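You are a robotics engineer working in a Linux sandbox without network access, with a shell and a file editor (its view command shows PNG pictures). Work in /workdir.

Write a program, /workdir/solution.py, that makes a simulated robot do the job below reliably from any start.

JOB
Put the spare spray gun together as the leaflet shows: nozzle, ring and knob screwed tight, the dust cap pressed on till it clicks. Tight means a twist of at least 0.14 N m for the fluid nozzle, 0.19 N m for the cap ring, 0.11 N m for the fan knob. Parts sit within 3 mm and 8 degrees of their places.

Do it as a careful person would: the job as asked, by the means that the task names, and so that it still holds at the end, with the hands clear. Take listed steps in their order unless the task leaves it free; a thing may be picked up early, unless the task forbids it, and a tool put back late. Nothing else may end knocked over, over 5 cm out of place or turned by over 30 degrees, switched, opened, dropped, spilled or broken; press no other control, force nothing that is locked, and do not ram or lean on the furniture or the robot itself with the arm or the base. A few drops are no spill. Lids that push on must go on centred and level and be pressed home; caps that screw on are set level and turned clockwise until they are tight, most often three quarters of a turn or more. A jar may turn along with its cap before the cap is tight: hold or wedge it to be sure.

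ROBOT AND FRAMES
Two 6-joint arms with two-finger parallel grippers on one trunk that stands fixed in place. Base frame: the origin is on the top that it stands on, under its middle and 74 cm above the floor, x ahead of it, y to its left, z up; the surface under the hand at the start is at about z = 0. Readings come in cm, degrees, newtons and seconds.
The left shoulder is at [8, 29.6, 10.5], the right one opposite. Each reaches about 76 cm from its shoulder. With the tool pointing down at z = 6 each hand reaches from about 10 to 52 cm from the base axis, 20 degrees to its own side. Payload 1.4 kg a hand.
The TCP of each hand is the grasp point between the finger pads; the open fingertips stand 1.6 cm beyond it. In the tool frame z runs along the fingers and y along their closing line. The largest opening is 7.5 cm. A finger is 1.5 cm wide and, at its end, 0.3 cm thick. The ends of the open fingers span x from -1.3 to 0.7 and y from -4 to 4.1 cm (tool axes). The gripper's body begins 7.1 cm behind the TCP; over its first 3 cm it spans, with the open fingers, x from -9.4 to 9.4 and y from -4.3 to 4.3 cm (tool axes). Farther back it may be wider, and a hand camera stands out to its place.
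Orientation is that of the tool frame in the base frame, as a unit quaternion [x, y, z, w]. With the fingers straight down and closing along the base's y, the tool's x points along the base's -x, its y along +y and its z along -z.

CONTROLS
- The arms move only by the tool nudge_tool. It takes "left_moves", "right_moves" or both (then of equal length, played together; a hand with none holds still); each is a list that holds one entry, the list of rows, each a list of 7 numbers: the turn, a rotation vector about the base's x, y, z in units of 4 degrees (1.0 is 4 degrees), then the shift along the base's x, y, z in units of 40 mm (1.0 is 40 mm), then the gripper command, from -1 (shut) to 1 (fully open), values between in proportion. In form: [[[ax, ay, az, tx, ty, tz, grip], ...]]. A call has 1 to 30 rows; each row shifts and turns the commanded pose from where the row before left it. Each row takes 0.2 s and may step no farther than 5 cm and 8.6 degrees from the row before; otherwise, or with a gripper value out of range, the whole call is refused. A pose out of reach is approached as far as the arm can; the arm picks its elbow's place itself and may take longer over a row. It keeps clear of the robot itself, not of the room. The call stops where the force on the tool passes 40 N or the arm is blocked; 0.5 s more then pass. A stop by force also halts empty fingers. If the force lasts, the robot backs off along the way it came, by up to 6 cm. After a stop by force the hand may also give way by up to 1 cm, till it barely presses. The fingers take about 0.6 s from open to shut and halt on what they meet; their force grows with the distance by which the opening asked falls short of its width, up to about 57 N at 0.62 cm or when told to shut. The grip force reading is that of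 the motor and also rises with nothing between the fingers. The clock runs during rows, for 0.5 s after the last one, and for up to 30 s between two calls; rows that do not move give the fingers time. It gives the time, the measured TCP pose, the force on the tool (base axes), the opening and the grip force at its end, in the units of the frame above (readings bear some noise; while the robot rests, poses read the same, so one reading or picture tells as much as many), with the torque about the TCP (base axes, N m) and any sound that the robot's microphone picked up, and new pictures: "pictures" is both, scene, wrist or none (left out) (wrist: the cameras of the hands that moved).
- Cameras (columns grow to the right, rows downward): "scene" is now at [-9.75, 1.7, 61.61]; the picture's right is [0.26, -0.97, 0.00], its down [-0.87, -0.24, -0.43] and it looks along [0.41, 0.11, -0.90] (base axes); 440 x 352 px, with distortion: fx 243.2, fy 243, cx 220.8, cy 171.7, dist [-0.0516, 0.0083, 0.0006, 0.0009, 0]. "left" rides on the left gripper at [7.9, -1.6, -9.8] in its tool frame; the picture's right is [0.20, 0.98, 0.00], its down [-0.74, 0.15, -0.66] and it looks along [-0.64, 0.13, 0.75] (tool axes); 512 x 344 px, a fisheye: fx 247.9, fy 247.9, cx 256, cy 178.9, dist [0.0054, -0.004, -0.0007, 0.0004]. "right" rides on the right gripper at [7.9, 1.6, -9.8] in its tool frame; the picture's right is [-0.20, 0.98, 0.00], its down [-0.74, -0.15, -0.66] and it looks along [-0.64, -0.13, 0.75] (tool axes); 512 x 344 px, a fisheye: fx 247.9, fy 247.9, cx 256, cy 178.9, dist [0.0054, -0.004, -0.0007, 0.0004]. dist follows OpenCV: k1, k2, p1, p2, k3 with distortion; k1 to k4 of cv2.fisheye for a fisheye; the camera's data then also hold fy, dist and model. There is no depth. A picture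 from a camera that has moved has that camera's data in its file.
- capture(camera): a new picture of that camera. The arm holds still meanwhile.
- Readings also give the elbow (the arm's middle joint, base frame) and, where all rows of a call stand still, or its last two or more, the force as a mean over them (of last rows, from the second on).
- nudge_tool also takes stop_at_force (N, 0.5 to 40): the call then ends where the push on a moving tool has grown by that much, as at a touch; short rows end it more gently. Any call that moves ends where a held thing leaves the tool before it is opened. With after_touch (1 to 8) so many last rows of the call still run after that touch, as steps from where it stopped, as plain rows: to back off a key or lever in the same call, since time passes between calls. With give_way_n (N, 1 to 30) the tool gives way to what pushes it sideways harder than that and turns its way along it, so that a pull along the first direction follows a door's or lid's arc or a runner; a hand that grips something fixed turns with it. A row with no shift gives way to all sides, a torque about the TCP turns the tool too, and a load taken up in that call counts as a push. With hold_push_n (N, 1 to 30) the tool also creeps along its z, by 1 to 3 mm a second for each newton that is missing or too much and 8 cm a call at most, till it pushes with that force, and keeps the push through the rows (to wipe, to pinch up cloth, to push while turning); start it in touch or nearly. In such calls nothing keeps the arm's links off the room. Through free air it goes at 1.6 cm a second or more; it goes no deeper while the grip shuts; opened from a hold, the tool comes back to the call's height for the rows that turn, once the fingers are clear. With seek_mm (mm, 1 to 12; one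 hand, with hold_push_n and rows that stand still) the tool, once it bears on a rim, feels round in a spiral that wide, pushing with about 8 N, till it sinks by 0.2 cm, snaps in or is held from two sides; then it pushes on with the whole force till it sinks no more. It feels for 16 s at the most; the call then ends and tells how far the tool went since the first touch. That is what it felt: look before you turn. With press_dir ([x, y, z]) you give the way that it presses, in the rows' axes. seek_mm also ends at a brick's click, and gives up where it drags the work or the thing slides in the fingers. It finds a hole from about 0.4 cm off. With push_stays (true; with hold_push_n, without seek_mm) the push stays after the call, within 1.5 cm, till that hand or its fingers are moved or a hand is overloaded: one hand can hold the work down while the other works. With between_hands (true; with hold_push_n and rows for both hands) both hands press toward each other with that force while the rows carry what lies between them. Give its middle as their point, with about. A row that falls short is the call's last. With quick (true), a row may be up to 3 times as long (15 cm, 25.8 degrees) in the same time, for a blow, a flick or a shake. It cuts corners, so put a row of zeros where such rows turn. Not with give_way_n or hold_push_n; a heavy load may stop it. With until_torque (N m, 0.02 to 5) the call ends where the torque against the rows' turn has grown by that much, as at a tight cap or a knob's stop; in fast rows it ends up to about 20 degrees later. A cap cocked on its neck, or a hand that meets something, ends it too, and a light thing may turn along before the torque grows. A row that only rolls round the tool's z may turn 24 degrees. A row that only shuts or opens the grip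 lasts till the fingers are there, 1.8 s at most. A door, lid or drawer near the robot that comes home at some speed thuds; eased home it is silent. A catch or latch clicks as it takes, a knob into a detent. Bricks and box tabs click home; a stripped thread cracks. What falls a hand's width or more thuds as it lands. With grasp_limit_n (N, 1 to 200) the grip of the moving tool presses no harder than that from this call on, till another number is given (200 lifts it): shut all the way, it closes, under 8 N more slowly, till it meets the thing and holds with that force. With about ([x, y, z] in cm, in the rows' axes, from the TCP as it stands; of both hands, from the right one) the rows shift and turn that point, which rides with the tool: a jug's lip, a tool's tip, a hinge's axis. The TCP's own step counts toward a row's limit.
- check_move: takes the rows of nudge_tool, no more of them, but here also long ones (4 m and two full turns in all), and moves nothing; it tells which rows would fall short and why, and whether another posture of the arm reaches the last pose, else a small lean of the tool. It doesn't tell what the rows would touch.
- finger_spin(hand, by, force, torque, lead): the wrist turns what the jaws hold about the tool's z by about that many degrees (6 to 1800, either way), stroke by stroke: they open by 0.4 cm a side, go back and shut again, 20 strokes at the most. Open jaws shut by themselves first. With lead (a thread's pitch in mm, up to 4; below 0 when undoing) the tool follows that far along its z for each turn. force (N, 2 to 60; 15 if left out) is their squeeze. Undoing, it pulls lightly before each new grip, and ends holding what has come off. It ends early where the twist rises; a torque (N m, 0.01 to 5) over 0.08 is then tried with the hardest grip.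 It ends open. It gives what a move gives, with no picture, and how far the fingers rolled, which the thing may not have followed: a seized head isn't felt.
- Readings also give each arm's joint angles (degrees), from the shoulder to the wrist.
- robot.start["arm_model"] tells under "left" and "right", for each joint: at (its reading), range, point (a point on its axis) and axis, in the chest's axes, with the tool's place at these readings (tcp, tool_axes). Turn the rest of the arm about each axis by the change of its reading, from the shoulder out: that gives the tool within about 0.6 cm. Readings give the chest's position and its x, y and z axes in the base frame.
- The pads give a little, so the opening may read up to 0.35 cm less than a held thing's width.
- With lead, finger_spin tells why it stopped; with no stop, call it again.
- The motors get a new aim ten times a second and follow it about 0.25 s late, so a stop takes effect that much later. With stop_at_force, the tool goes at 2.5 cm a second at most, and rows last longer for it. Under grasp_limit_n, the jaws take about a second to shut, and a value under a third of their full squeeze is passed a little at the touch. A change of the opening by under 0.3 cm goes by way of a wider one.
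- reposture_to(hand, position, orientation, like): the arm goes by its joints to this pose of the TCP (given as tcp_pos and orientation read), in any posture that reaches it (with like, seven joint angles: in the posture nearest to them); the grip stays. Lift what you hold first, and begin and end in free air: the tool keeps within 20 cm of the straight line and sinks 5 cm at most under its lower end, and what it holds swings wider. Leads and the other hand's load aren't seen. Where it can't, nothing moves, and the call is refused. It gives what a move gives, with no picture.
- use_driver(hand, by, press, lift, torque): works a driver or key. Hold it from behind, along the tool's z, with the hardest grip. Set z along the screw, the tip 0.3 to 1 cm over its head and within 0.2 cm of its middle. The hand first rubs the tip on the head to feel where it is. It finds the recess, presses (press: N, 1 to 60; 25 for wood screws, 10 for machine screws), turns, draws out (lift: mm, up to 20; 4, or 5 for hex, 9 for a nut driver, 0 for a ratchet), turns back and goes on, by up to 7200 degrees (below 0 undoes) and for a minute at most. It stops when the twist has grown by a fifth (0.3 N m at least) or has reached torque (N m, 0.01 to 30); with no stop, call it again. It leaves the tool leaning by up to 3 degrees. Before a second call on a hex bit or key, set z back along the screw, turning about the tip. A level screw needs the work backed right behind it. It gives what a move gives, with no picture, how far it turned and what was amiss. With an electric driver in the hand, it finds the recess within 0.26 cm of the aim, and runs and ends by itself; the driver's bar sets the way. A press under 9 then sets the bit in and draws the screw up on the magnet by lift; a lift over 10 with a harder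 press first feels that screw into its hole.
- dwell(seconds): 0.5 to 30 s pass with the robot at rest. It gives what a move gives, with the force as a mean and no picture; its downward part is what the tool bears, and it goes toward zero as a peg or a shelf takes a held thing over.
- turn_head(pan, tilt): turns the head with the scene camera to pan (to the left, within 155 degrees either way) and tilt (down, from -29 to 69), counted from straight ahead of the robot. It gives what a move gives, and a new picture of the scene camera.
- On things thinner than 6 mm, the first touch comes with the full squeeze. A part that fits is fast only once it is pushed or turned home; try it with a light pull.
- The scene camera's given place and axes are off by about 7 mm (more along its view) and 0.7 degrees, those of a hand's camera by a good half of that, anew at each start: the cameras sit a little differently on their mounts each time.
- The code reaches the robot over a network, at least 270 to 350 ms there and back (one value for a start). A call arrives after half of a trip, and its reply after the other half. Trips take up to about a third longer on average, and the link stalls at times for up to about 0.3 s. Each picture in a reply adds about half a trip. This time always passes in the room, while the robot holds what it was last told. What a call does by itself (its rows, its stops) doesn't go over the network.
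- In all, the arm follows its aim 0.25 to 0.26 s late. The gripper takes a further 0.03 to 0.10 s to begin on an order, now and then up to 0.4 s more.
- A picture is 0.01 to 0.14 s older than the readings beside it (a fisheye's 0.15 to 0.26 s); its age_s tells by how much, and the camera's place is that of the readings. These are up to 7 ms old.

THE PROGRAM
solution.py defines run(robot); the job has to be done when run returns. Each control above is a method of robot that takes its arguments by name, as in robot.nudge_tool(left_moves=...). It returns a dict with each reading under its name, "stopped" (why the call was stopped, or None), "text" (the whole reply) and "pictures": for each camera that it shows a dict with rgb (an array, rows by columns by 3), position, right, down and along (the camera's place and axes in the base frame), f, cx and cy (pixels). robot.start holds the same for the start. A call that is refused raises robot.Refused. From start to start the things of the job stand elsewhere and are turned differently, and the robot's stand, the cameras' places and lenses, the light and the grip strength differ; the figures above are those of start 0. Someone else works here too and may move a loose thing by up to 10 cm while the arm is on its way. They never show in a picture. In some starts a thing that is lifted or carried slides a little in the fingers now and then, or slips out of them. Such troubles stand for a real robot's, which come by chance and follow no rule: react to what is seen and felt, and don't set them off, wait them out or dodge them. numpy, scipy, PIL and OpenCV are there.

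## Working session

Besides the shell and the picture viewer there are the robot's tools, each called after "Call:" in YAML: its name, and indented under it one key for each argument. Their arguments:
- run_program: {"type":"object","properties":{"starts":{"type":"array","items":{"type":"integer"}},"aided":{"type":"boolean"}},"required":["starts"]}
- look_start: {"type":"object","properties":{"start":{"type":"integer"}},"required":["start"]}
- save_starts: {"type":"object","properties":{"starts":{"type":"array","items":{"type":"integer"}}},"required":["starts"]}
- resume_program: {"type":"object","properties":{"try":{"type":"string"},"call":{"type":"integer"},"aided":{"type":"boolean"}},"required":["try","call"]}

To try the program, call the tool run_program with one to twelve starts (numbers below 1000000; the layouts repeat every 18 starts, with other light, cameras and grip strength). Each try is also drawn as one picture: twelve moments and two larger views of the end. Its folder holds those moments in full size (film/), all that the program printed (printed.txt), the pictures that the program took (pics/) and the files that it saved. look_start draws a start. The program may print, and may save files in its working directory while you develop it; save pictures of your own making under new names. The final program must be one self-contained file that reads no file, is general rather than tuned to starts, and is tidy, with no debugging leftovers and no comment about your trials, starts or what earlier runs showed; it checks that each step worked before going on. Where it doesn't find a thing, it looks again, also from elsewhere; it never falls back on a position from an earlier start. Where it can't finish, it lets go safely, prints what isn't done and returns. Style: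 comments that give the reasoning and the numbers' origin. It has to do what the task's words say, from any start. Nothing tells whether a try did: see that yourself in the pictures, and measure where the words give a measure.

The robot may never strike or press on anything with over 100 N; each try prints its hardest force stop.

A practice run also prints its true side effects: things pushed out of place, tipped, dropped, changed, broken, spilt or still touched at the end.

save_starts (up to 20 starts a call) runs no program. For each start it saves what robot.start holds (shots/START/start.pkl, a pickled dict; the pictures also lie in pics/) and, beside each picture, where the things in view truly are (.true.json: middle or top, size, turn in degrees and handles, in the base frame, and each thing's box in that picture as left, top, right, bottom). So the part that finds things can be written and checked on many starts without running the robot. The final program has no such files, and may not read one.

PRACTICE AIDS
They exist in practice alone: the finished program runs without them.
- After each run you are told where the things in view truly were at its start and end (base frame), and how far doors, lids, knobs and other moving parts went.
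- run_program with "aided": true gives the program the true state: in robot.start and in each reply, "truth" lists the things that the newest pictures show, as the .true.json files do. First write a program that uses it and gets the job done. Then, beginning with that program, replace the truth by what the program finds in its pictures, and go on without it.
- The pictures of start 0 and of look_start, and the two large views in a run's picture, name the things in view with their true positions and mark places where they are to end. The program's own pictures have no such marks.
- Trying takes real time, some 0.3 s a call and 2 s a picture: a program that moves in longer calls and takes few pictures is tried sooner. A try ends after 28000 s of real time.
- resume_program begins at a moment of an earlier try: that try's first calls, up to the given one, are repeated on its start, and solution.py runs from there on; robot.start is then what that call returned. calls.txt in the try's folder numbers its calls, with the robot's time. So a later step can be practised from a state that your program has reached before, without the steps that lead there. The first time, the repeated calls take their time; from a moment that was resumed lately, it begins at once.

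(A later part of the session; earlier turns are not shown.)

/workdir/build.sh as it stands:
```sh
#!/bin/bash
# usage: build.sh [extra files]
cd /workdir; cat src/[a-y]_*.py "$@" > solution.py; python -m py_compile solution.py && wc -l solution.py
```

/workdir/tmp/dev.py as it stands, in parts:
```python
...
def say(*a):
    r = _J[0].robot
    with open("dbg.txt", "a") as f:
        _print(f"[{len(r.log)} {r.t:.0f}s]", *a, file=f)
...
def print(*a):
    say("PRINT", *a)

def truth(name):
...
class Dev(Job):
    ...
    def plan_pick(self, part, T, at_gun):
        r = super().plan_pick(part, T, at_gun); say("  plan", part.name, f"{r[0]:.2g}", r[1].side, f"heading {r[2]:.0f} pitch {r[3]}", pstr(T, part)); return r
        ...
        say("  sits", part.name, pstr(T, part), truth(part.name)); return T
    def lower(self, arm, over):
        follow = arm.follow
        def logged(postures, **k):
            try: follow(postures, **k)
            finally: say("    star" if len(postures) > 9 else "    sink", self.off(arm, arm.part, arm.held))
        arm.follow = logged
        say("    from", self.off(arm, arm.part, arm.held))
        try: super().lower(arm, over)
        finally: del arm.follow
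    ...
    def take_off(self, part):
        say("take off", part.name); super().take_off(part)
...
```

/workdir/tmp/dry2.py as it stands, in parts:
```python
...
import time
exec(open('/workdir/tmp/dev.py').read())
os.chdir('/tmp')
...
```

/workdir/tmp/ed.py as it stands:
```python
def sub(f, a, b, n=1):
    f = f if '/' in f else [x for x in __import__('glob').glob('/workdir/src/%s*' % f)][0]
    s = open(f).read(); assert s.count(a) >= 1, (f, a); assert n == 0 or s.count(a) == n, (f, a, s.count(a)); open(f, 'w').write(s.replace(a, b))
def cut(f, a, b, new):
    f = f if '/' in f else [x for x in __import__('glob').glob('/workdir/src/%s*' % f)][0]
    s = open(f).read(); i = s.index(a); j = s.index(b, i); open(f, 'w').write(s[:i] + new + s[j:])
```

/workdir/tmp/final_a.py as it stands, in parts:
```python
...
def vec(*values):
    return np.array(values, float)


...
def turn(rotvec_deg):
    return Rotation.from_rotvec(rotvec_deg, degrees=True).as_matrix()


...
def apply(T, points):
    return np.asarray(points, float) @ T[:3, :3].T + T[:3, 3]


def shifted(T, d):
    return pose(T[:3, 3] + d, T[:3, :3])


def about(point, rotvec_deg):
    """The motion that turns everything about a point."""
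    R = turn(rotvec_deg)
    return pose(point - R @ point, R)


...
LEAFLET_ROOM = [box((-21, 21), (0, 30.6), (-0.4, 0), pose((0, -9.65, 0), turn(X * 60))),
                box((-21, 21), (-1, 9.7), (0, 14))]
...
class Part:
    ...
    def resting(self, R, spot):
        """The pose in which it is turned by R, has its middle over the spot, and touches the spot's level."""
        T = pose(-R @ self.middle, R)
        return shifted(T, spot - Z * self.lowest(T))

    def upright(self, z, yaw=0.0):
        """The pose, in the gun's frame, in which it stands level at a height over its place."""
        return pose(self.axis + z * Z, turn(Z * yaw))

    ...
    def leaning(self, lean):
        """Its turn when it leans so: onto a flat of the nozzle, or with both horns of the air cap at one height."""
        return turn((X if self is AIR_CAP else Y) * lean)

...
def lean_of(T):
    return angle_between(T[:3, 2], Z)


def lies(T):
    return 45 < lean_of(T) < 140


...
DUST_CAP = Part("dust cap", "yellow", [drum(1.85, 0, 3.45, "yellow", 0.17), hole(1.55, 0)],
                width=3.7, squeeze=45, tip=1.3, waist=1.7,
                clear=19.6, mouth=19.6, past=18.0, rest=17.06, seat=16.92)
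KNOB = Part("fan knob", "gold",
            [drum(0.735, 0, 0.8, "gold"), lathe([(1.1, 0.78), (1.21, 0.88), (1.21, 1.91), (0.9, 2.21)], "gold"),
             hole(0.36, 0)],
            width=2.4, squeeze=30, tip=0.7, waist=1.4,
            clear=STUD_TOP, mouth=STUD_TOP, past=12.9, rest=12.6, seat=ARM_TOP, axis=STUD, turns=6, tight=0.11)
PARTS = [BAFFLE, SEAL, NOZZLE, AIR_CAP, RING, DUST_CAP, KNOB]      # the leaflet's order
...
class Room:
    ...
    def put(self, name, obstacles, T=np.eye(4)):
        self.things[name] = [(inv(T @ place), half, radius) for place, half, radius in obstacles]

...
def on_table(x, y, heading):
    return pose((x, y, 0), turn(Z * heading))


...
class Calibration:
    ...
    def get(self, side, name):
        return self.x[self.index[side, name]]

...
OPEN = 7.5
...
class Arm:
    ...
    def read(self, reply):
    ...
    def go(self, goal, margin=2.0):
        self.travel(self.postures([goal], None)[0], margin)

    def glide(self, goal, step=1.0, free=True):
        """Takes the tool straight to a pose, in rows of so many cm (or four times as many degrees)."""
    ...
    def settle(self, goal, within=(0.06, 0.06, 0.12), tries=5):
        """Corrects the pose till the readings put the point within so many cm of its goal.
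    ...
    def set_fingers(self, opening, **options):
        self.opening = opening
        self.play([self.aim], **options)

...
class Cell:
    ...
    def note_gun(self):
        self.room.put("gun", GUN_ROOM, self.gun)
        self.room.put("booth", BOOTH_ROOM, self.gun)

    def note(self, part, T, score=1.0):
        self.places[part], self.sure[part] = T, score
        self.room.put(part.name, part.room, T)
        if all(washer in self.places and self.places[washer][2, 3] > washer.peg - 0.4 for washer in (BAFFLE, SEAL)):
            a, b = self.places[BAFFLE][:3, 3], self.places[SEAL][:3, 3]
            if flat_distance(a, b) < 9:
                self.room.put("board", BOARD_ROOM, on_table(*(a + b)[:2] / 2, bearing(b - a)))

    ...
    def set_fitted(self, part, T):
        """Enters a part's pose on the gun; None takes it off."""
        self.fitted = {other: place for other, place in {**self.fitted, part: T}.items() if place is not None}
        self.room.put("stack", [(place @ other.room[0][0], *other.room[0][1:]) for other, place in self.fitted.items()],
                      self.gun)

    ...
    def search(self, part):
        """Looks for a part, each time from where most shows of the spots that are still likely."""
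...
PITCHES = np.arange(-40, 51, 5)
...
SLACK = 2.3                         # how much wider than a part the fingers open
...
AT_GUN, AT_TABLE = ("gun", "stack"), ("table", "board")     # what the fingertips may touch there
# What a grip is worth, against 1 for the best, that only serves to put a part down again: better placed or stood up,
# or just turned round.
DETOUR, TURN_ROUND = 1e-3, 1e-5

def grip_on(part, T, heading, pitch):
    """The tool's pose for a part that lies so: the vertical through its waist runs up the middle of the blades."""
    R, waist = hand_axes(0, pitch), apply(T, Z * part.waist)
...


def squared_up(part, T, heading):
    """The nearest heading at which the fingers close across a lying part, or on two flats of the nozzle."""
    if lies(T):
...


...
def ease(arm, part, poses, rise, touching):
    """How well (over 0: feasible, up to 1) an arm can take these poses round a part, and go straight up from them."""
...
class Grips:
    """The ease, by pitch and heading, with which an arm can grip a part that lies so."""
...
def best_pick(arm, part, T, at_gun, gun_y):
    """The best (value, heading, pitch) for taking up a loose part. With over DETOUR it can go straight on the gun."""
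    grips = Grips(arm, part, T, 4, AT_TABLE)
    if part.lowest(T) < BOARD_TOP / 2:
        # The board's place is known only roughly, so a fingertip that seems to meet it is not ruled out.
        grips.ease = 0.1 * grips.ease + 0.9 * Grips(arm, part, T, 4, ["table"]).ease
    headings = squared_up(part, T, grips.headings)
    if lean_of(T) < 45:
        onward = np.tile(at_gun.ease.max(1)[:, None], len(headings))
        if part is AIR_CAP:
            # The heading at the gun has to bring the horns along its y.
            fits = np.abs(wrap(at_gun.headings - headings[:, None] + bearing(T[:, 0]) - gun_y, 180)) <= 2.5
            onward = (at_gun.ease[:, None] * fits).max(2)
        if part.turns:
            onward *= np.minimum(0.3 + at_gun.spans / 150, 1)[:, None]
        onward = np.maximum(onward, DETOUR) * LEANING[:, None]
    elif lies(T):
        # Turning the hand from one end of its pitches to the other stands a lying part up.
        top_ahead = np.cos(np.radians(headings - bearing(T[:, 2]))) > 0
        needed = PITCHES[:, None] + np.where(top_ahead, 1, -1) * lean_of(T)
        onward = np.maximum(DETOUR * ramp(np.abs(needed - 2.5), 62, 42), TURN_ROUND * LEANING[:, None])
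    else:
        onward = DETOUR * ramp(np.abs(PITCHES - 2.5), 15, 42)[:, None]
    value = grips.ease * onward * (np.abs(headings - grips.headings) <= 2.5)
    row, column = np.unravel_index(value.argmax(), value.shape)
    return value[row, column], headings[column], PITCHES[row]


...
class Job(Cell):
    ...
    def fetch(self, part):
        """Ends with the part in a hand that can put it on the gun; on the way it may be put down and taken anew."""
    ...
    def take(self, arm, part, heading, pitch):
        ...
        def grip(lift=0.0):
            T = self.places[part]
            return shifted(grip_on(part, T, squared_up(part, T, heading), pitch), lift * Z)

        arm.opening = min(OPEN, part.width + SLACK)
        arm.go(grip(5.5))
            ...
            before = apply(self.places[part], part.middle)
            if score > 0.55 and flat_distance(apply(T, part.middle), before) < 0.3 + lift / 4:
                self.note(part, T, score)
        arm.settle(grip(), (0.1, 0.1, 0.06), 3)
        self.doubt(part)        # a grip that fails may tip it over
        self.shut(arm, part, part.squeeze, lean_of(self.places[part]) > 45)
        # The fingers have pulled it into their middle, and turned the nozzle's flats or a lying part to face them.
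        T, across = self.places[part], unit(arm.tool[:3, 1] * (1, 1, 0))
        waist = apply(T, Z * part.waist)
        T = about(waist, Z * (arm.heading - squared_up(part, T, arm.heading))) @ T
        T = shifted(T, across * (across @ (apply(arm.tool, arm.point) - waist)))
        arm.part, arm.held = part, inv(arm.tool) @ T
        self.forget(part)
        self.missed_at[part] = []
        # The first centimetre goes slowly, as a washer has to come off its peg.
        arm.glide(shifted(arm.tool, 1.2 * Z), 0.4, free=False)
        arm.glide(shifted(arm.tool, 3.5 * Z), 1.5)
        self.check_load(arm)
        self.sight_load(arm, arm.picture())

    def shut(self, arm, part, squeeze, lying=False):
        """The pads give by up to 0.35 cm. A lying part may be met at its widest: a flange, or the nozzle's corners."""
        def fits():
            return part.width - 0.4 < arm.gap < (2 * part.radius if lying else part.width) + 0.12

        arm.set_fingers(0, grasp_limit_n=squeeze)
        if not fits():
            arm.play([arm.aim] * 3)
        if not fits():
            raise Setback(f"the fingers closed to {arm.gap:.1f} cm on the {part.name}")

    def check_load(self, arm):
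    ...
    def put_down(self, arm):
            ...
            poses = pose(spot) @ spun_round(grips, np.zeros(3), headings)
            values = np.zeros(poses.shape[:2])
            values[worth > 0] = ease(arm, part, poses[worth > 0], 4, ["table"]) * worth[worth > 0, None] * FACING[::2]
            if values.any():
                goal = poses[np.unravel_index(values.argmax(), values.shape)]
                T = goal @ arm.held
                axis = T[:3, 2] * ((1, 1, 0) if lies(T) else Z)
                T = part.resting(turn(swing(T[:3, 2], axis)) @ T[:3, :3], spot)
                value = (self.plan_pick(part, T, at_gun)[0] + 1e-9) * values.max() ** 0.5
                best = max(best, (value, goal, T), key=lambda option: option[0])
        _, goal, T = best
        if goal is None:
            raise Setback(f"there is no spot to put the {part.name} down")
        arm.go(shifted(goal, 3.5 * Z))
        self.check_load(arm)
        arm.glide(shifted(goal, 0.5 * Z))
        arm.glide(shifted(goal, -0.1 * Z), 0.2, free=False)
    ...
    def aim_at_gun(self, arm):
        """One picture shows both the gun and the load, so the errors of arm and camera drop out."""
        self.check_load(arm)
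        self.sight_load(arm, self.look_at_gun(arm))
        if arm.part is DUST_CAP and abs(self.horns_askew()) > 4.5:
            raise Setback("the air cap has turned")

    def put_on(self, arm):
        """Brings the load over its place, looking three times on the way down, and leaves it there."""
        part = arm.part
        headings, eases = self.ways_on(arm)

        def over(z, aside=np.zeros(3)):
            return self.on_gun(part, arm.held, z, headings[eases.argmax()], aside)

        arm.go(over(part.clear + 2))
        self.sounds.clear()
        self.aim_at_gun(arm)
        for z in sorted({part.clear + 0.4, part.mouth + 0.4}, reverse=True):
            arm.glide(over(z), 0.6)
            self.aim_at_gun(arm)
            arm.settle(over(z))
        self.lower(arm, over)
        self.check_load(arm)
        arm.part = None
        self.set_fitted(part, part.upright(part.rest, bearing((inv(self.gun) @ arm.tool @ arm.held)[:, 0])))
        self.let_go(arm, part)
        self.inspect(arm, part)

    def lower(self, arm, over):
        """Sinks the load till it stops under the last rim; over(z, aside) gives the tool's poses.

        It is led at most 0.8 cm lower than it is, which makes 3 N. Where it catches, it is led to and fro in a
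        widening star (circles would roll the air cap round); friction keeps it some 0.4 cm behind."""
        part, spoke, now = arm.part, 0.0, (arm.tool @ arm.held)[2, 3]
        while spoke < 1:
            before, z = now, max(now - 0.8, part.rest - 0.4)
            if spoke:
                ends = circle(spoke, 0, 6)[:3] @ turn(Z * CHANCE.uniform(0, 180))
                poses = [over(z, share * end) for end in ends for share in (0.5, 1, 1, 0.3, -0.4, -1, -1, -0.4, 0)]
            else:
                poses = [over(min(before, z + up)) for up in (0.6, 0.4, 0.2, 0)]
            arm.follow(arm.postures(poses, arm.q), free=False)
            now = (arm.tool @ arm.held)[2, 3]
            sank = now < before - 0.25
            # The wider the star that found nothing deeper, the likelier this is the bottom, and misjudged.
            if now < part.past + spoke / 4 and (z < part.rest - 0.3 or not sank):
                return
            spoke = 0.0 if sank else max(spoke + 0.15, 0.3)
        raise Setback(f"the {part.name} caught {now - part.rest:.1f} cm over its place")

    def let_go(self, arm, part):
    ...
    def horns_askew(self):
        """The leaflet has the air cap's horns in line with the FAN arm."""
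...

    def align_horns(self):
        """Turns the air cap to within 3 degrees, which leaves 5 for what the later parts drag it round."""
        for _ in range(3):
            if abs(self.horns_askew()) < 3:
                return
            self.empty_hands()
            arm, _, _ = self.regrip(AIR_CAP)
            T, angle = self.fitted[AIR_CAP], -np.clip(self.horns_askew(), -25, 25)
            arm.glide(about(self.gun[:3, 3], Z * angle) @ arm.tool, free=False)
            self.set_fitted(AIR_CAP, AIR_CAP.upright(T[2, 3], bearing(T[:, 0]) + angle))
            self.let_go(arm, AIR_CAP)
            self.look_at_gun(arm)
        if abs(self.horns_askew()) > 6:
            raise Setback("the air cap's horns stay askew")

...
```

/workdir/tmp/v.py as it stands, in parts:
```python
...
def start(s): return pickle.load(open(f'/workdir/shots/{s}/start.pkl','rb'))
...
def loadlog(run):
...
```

```bash
cd /workdir/tmp; cat > k13.py <<'EOF'
from v import *
import re
for run in sys.argv[1:]:
    try: lines=open(f'/workdir/runs/{run}/dbg.txt').read().split('\n')
    except OSError: continue
    idx=[i for i,l in enumerate(lines) if 'sits dust' in l]
    if not idx: continue
    L=loadlog(run)
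    def tr(call,name):
        for n,kw,r in L['calls'][:call][::-1]:
            t=r.get('truth') or []; t=t['things'] if isinstance(t,dict) else t
            for x in t:
                if x['name']==name: return x
    j=idx[0]; k=j-1
    while 'from' not in lines[k]: k-=1
    out=[]
    for l in lines[k:j]:
        c=int(l[1:].split()[0]); m=re.search(r'(from|sink|star) fwd,side,z \[([^\]]*)\]',l)
        if not m: continue
        v=np.array(m[2].split(),float); d,a=tr(c,'dust cap'),tr(c,'air cap'); g=tr(c,'cap ring')
        e=np.array(d['centre'][:2])-g['centre'][:2]
        out.append(f"{'*' if m[1]=='star' else ''}{v[2]:.1f}({v[0]*10:.1f},{v[1]*10:.1f}|{np.hypot(*e)*10:.0f}|{a['yaw']:.0f})")
    print(run,*out)
EOF
python k13.py $(cd ../runs; ls -d 01[5-9]_* 02[23]_*) | cut -c1-260
```

```text
016_start0 20.1(0.3,0.0|1|-89) 19.4(0.2,0.6|1|-89) 18.6(0.6,1.0|1|-89) 17.9(-0.8,1.0|0|-89) 17.2(-0.1,0.1|0|-89) 17.1(0.2,0.6|0|-89)
016_start1 19.9(0.0,-0.3|1|-92) 19.1(0.2,-0.1|0|-92) 18.3(-0.6,0.1|0|-92) 17.6(0.1,-0.0|1|-92) 17.1(0.1,0.6|0|-92) 17.1(0.0,0.3|0|-92)
016_start10 20.0(0.6,-0.1|1|134) 19.2(-0.7,-0.1|1|134) 18.4(-0.9,0.7|0|134) 17.6(-0.8,-0.6|1|134) 17.1(-0.3,0.6|1|134) 17.1(-0.4,-0.3|1|134)
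016_start11 19.9(-0.5,-0.1|0|-90) 19.1(-0.4,-0.0|0|-90) 18.3(-0.2,0.1|0|-90) 17.6(-0.7,0.0|0|-90) 17.1(0.2,0.2|0|-90) 17.1(0.2,0.2|1|-90)
016_start12 20.0(-0.3,-0.3|0|-90) 19.2(-1.0,-0.9|0|-90) 18.4(-0.4,-0.2|0|-90) 17.6(-0.5,-0.3|0|-90) 17.0(-0.1,-0.0|0|-90) 17.0(0.2,-0.0|1|-90)
016_start13 20.1(-0.2,0.4|1|-92) 19.8(-0.8,-0.2|2|-92) 19.4(0.0,-0.2|1|-92) 18.9(-0.1,0.7|1|-92) 18.4(0.1,-1.1|1|-92) 18.2(-0.0,-0.6|1|-92) *17.9(1.0,-0.7|1|-95) 17.9(0.9,-0.1|1|-94)
016_start2 20.0(0.7,-0.0|1|91) 19.4(-0.3,-1.6|2|91) 18.5(-0.6,-0.1|1|91) 17.7(0.2,-0.7|1|90) 17.0(-0.1,0.3|0|90) 17.1(0.2,0.2|0|90)
016_start4 20.0(-0.5,0.3|1|91) 19.5(-1.0,-0.1|1|91) 18.8(-1.2,0.3|1|91) 18.1(-0.2,0.4|0|91) 17.3(-0.5,-0.6|0|91) 17.1(0.2,-0.1|0|91)
016_start6 20.1(0.2,0.2|0|-92) 19.4(-0.2,-1.1|1|-92) 18.7(0.1,-1.1|1|-92) 18.1(0.3,0.8|0|-92) 17.4(-0.1,-0.5|0|-92) 17.1(0.4,0.1|0|-92)
016_start9 20.0(0.5,-0.1|2|89) 19.1(-1.3,1.2|1|89) 18.3(-1.1,-0.0|0|89) 17.6(-0.8,0.4|1|89) 17.2(-0.4,-0.3|1|89) 17.2(-0.3,0.3|1|89)
022_start1 20.1(0.6,-0.2|1|-91) 19.4(-1.8,0.2|1|-91) 18.6(-0.4,-0.2|0|-91) 18.0(-0.6,0.3|1|-91) 17.3(-0.6,0.2|0|-90) 17.1(-0.1,0.2|1|-90)
022_start14 19.9(-0.1,0.4|1|-91) 19.3(0.8,0.3|2|-92) 18.6(0.5,-0.1|2|-92) 18.5(0.7,0.7|1|-91) *18.1(-0.3,0.6|0|-91) 17.5(0.2,0.8|1|-92) 17.1(-0.2,0.3|0|-93)
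022_start15 20.1(0.0,-0.7|1|-89) 19.2(-0.1,0.4|1|-89) 18.2(-0.2,0.1|1|-89) 17.1(-0.2,0.3|0|-89) 17.1(0.5,0.3|1|-89)
022_start3 20.0(0.2,-0.0|1|-46) 19.2(-0.9,-0.2|0|-46) 18.3(-0.9,-0.3|0|-46) 17.6(-1.1,-0.1|0|-46) 17.1(-0.0,-0.1|0|-46)
023_start10 20.1(-0.3,-0.5|1|134) 19.3(0.3,0.9|1|134) 18.5(0.8,0.5|1|134) 17.8(0.3,0.4|1|134) 17.1(-0.2,-0.1|0|134) 17.1(-0.1,0.4|0|134)
023_start11 20.0(0.4,0.0|1|-89) 19.1(-0.0,-0.1|1|-89) 18.1(-0.7,-0.3|0|-89) 17.4(-0.5,0.9|1|-88) 17.1(-0.5,-0.6|0|-87)
023_start14 20.0(-0.4,0.5|1|-90) 19.4(0.5,0.4|1|-90) 18.9(0.7,-0.9|1|-90) 18.2(0.3,0.5|1|-90) 17.5(0.4,-0.2|1|-90) 17.0(0.1,-0.7|1|-89)
023_start17 19.9(-0.2,-0.2|0|-45) 19.2(-0.1,-0.3|1|-45) 18.5(-0.4,0.0|1|-45) 17.7(-0.0,-0.1|1|-45) 17.1(-0.4,-0.1|1|-45) 17.1(-0.0,-0.2|1|-45)
023_start19 19.9(0.1,0.7|0|-91) 19.0(0.1,0.9|1|-91) 18.2(-0.0,-0.5|1|-91) 17.3(-0.5,0.2|0|-92) 17.1(0.1,-0.7|0|-92)
023_start20 20.0(-0.4,0.1|0|87) 19.6(0.6,0.1|1|87) 19.2(1.1,-0.5|1|87) 18.5(1.2,0.6|2|87) 18.4(1.2,-0.3|1|87) *17.9(0.8,-0.4|1|88) 17.2(0.1,-0.3|0|88) 17.0(0.3,0.3|1|88)
023_start24 20.0(-0.2,-0.0|0|-92) 19.2(-0.1,0.2|1|-92) 18.5(0.4,-0.4|1|-92) 17.9(0.2,-0.4|1|-92) 17.1(0.0,-0.4|1|-92) 17.1(0.2,0.2|0|-92)
023_start3 19.9(-0.0,-0.5|1|-47) 19.1(0.2,1.9|2|-47) 18.5(0.7,-0.7|1|-47) 17.9(-0.5,0.2|0|-47) 17.1(-0.3,-0.0|1|-47) 17.1(0.1,-0.6|1|-47)
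023_start30 20.0(-0.5,-0.4|0|-88) 19.3(0.9,0.1|1|-88) 18.6(1.1,0.2|1|-88) 18.4(0.7,-0.1|1|-88) *17.7(0.6,0.2|1|-88) 17.1(-0.2,-0.2|0|-88) 17.0(-0.1,-0.4|0|-88)
023_start34 20.0(0.1,-0.2|1|93) 19.2(1.3,0.1|2|93) 18.5(0.9,0.7|1|93) 17.7(0.3,0.1|1|94) 17.1(0.1,-0.1|0|95) 17.1(0.2,-0.1|0|95)
023_start5 20.1(-0.0,0.1|0|87) 19.3(-0.9,-0.1|1|87) 18.6(-0.4,-0.2|1|87) 17.8(-0.4,-0.4|1|87) 17.1(0.2,-0.1|0|87) 17.0(0.4,-0.0|0|87)
023_start7 20.0(-0.2,0.6|1|-88) 19.2(0.5,-0.3|1|-88) 18.5(0.7,-0.2|1|-88) 18.5(0.6,-0.3|1|-88) *17.9(0.2,-1.2|1|-88) 17.2(-0.6,0.3|0|-87) 17.1(-0.1,0.1|0|-87)
```

```bash
cd /workdir/tmp; cat > k14.py <<'EOF'
from v import *
class Rb:
    def __init__(s,n): s.start=start(n)
job=Job(Rb(11))
job.calibration.x[:3]=25.5,4,0; job.note_gun()
job.leaflet=on_table(56.5,7.9,-94); job.room.put('leaflet',LEAFLET_ROOM,job.leaflet)
for p in PARTS[:-1]: job.set_fitted(p,p.upright(p.seat))
print([a.chain.base for a in job.arms])
for spot in [(12.9,-24),(13.4,-24.5),(12,-22),(12,-30)]:
  T=KNOB.resting(turn(Z*145)@KNOB.leaning(90),vec(*spot,0)); job.note(KNOB,T)
  for arm in job.arms:
    g=Grips(arm,KNOB,T,4,AT_TABLE)
    print(spot,arm.side,[(int(h),int(PITCHES[g.ease[:,i].argmax()]),float(f'{g.ease[:,i].max():.1g}')) for i,h in enumerate(g.headings) if g.ease[:,i].max()>0])
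EOF
python k14.py; cd ..; python - <<'EOF'
import cv2,numpy as np,glob
fs=sorted(glob.glob('runs/024_start101/pics/*.png'))
print([f.split('/')[-1][:-4] for f in fs[-118:-85]])
EOF
awk '{printf "%s:%s(%.1f) ", $1, substr($4,1,1), $2-p; p=$2}' runs/024_start101/calls.txt | tr ' ' '\n' | sed -n 305,345p | tr '\n' ' '
```

```text
[array([ 6.02, 30.01,  0.  ]), array([  6.02, -29.99,   0.  ])]
(12.9, -24) left [(32, -40, 0.03), (37, -40, 0.07), (42, -40, 0.02)]
(12.9, -24) right [(-27, -40, 3e-07), (-22, -40, 9e-05), (-17, -40, 0.0001), (-12, -35, 0.0001), (-7, -25, 0.0002), (-2, -40, 0.0002), (2, -40, 0.0001), (7, -40, 3e-05)]
(13.4, -24.5) left [(-132, 45, 5e-05), (32, -40, 0.06), (37, -40, 0.1), (42, -40, 0.04)]
(13.4, -24.5) right [(-31, -40, 2e-05), (-26, -40, 0.0001), (-21, -40, 0.0001), (-16, -30, 0.0002), (-11, -40, 0.0002), (-6, -40, 0.0002), (-1, -40, 0.0002), (3, -40, 5e-05)]
(12, -22) left []
(12, -22) right [(-15, -40, 0.02), (-10, -40, 0.1), (-5, -35, 0.2), (0, -35, 0.3), (4, -35, 0.2), (9, -35, 0.1), (14, -40, 0.03)]
(12, -30) left []
(12, -30) right []
['069_left', '071_left', '073_left', '084_left', '087_left', '089_left', '091_left', '099_left', '102_left', '104_left', '108_left', '119_left', '121_left', '124_left', '179_left', '181_left', '184_left', '186_left', '192_left', '195_left', '197_left', '200_left', '211_left', '214_right', '216_right', '219_right', '221_right', '223_right', '225_right', '227_right', '229_right', '237_right', '239_right']
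305:n(1.8) 306:n(1.9) 307:n(6.4) 308:n(1.9) 309:n(1.8) 310:n(1.1) 311:n(1.4) 312:n(1.9) 313:c(0.4) 314:n(2.9) 315:c(0.3) 316:n(2.1) 317:c(0.4) 318:n(1.5) 319:n(1.2) 320:n(1.2) 321:n(1.7) 322:n(1.4) 323:n(1.5) 324:n(1.5) 325:n(1.3) 326:n(1.4) 327:n(1.9) 328:n(6.0) 329:n(7.2) 330:n(1.0) 331:c(0.4) 332:n(1.9) 333:c(0.3) 334:n(1.9) 335:c(0.3) 336:n(1.5) 337:n(1.2) 338:n(1.3) 339:n(2.3) 340:n(1.6) 341:n(1.7) 342:c(0.3) 343:n(5.2) 344:n(1.4) 345:n(1.5) 
```

```bash
cd /workdir; cat > tmp/e1.py <<'EOF'
import sys; sys.path.insert(0,'/workdir/tmp')
from ed import *
# dust cap
sub('d_', "clear=19.6, mouth=19.6, past=18.0", "clear=19.6, mouth=18.55, past=18.0")
cut('k_', "        arm.go(over(part.clear + 2))", "        self.check_load(arm)\n        arm.part = None\n        self.set_fitted(part, part.upright(part.rest", '''        arm.go(over(part.clear + 2))
        # A dust cap that rubs on the air cap rolls it round, unseen. So where it catches, it is lifted and aimed anew.
        for may_rub in (False, False, False, False, True) if part is DUST_CAP else (True,):
            self.sounds.clear()
            self.aim_at_gun(arm)
            for z in sorted({part.clear + 0.4, part.mouth + 0.4}, reverse=True):
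                arm.glide(over(z), 0.6)
                self.aim_at_gun(arm)
                arm.settle(over(z))
            if self.lower(arm, over, may_rub):
                break
            arm.glide(over(part.clear + 2), 0.6)
''')
sub('k_', '''    def lower(self, arm, over):
        """Sinks the load till it stops under the last rim; over(z, aside) gives the tool's poses.

        It is led at most 0.8 cm lower than it is, which makes 3 N. Where it catches, it is led to and fro in a
        widening star (circles would roll the air cap round); friction keeps it some 0.4 cm behind."""
''', '''    def lower(self, arm, over, may_rub):
        """Sinks the load, and tells whether it got under the last rim; over(z, aside) gives the tool's poses.

        It is led at most 0.8 cm lower than it is, which makes 3 N. Where it catches and may rub, it is led to and fro
        in a widening star (circles would roll the air cap round); friction keeps it some 0.4 cm behind."""
''')
sub('k_', '''(z < part.rest - 0.3 or not sank):
                return
''', '''(z < part.rest - 0.3 or not sank):
                return True
            if not (sank or may_rub):
                return False
''')
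sub('k_', "abs(self.horns_askew()) > 4.5:", "abs(self.horns_askew()) > 3.5:")
sub('k_', '''"""Turns the air cap to within 3 degrees, which leaves 5 for what the later parts drag it round."""''',
          '''"""Turns the air cap to within 2.5 degrees; the rest of the 8 is for what the later parts drag it round."""''')
sub('k_', "if abs(self.horns_askew()) < 3:", "if abs(self.horns_askew()) < 2.5:")
sub('k_', "if abs(self.horns_askew()) > 6:", "if abs(self.horns_askew()) > 3.5:")
# oblique grips
sub('j_', '''    headings = squared_up(part, T, grips.headings)
    if lean_of(T) < 45:''', '''    headings = squared_up(part, T, grips.headings)
    square = np.abs(headings - grips.headings) <= 2.5
    if lean_of(T) < 45:''')
sub('j_', '''    value = grips.ease * onward * (np.abs(headings - grips.headings) <= 2.5)
    row, column = np.unravel_index(value.argmax(), value.shape)
    return value[row, column], headings[column], PITCHES[row]''', '''    # A slanting grip on a lying part is unsure, but may get it out of a corner.
    value = grips.ease * np.where(square, onward, SLANTING * lies(T))
    row, column = np.unravel_index(value.argmax(), value.shape)
    return value[row, column], np.where(square, headings, grips.headings)[column], PITCHES[row]''')
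sub('j_', '''# or just turned round.
DETOUR, TURN_ROUND = 1e-3, 1e-5''', '''# just turned round, or held anyhow.
DETOUR, TURN_ROUND, SLANTING = 1e-3, 1e-5, 1e-8''')
sub('k_', "            return shifted(grip_on(part, T, squared_up(part, T, heading), pitch), lift * Z)\n\n        arm.opening = min(OPEN, part.width + SLACK)",
          "            return shifted(grip_on(part, T, heading if lies(T) else squared_up(part, T, heading), pitch), lift * Z)\n\n        arm.opening = min(OPEN, part.width + SLACK)")
sub('k_', '''        waist = apply(T, Z * part.waist)
        T = about(waist, Z * (arm.heading - squared_up(part, T, arm.heading))) @ T
''', '''        waist, slant = apply(T, Z * part.waist), arm.heading - squared_up(part, T, arm.heading)
        T = about(waist, Z * slant * (abs(slant) < 40)) @ T
''')
cut('k_', '''        """The pads give by up to 0.35 cm.''', "        arm.set_fingers(0, grasp_limit_n=squeeze)", '''        """The pads give by up to 0.35 cm. A lying part may be met at its widest, from corner to corner."""
        def fits():
            return part.width - 0.4 < arm.gap < (np.hypot(2 * part.radius, part.height) if lying else part.width + 0.12)

''')
sub('k_', "(self.plan_pick(part, T, at_gun)[0] + 1e-9)", "(self.plan_pick(part, T, at_gun)[0] + SLANTING / 10)")
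sub('/workdir/tmp/dev.py', "    def lower(self, arm, over):", "    def lower(self, arm, over, may_rub):")
sub('/workdir/tmp/dev.py', "try: super().lower(arm, over)", "try: return super().lower(arm, over, may_rub)")
EOF
python tmp/e1.py; cat > tmp/t_cap.py <<'EOF'

class Trial(Dev):
    def lower(self, arm, over, may_rub):
        a = truth("air cap"); ok = super().lower(arm, over, may_rub)
        if arm.part is DUST_CAP: say("CAP", ok, may_rub, a, "->", truth("air cap"), "|", truth("dust cap"))
        return ok
    def complete(self, part):
        if part is DUST_CAP:
            while self.cycles < 6:
                self.cycles += 1
                if part in self.fitted: self.take_off(part)
                self.align_horns(); self.put_on(self.fetch(part))
                say("CYCLE", self.sounds, truth("air cap"))
                if self.clicked: break
        if part is not KNOB: super().complete(part)
    cycles = 0
EOF
./build.sh; awk 'length>120{print FILENAME":"FNR": "length}' src/*.py; (cd tmp; python dry2.py 3 | tail -2); ./build.sh tmp/dev.py tmp/t_cap.py
```

```text
2398 solution.py
the gun is put together
3 calls 378 time 860 cpu 21 relays 0 limits 0 [] 
2534 solution.py
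```

Call:
save_starts:
  starts: [101]

```text
shots/101: start.pkl, pics/000_scene.true.json, pics/000_right.true.json, pics/000_left.true.json
```

```bash
cd /workdir; ls; ls src tmp | head -150; cat tmp/t_cap.py; wc -l src/*.py; ls runs | tail -20
```

```text
__pycache__
build.sh
pics
runs
shots
solution.py
src
start0
tmp
src:
a_geom.py
b_fit.py
c_shapes.py
d_parts.py
e_kin.py
f_room.py
g_find.py
h_arm.py
i_cell.py
j_plan.py
k_job.py

tmp:
_all.py
a.png
arm0.py
b.png
ba.py
base.py
c1.py
cam.py
crop.py
d.sh
dev.py
dims.py
dry.py
dry2.py
dry3.py
dry_0.txt
dry_1.txt
dry_10.txt
dry_11.txt
dry_12.txt
dry_13.txt
dry_14.txt
dry_15.txt
dry_16.txt
dry_17.txt
dry_2.txt
dry_3.txt
dry_4.txt
dry_5.txt
dry_6.txt
dry_7.txt
dry_8.txt
dry_9.txt
dry_old
dryall.sh
e1.py
ed.py
expA.py
expB.py
expC.py
f1.py
f2.py
f3.py
f4.py
f5.py
fal.py
final_a.py
g1.pkl
gp.pkl
guard.pkl
i1.py
i2.py
i3.py
i4.py
j1.py
j2.py
j3.py
j4.py
k1.pkl
k1.py
k10.py
k11.py
k12.py
k13.py
k14.py
k2.pkl
k2.py
k3.py
k4.py
k5.py
k6.py
k7.py
k8.py
k9.py
k_0_left.png
k_0_right.png
k_10_left.png
k_10_right.png
k_17_left.png
k_17_right.png
k_2_left.png
k_2_right.png
k_7_left.png
k_7_right.png
k_9_left.png
k_9_right.png
kin.py
leaf.txt
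logged.py
m0.png
m1.png
mo.py
mont.py
o.txt
o1.txt
o2.txt
p1.py
p2.py
p3.py
p4.py
p5.py
probe.py
r1.py
r2.py
r3.py
s1.py
s2.py
series.pkl
sh.py
sol_012.py
src_v1
src_v2
src_v3
src_v4
src_v5
src_v6
t1.py
t10.py
t2.py
t3.py
t4.py
t5.py
t6.py
t6b.py
t7.py
t8.py
t9.py
t_cap.py
t_check.py
t_data.py
t_drop.py
t_full.py
t_rec.py
v.py
views.pkl

class Trial(Dev):
    def lower(self, arm, over, may_rub):
        a = truth("air cap"); ok = super().lower(arm, over, may_rub)
        if arm.part is DUST_CAP: say("CAP", ok, may_rub, a, "->", truth("air cap"), "|", truth("dust cap"))
        return ok
    def complete(self, part):
        if part is DUST_CAP:
            while self.cycles < 6:
                self.cycles += 1
                if part in self.fitted: self.take_off(part)
                self.align_horns(); self.put_on(self.fetch(part))
                say("CYCLE", self.sounds, truth("air cap"))
                if self.clicked: break
        if part is not KNOB: super().complete(part)
    cycles = 0
   230 src/a_geom.py
   163 src/b_fit.py
   107 src/c_shapes.py
   111 src/d_parts.py
   102 src/e_kin.py
    74 src/f_room.py
   283 src/g_find.py
   318 src/h_arm.py
   398 src/i_cell.py
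   124 src/j_plan.py
   488 src/k_job.py
  2398 total
023_start3
023_start30
023_start34
023_start5
023_start7
024_start100
024_start101
024_start102
024_start103
024_start104
024_start105
024_start106
024_start107
024_start108
024_start109
024_start110
024_start111
025_start110
026_start110
027_start110
```

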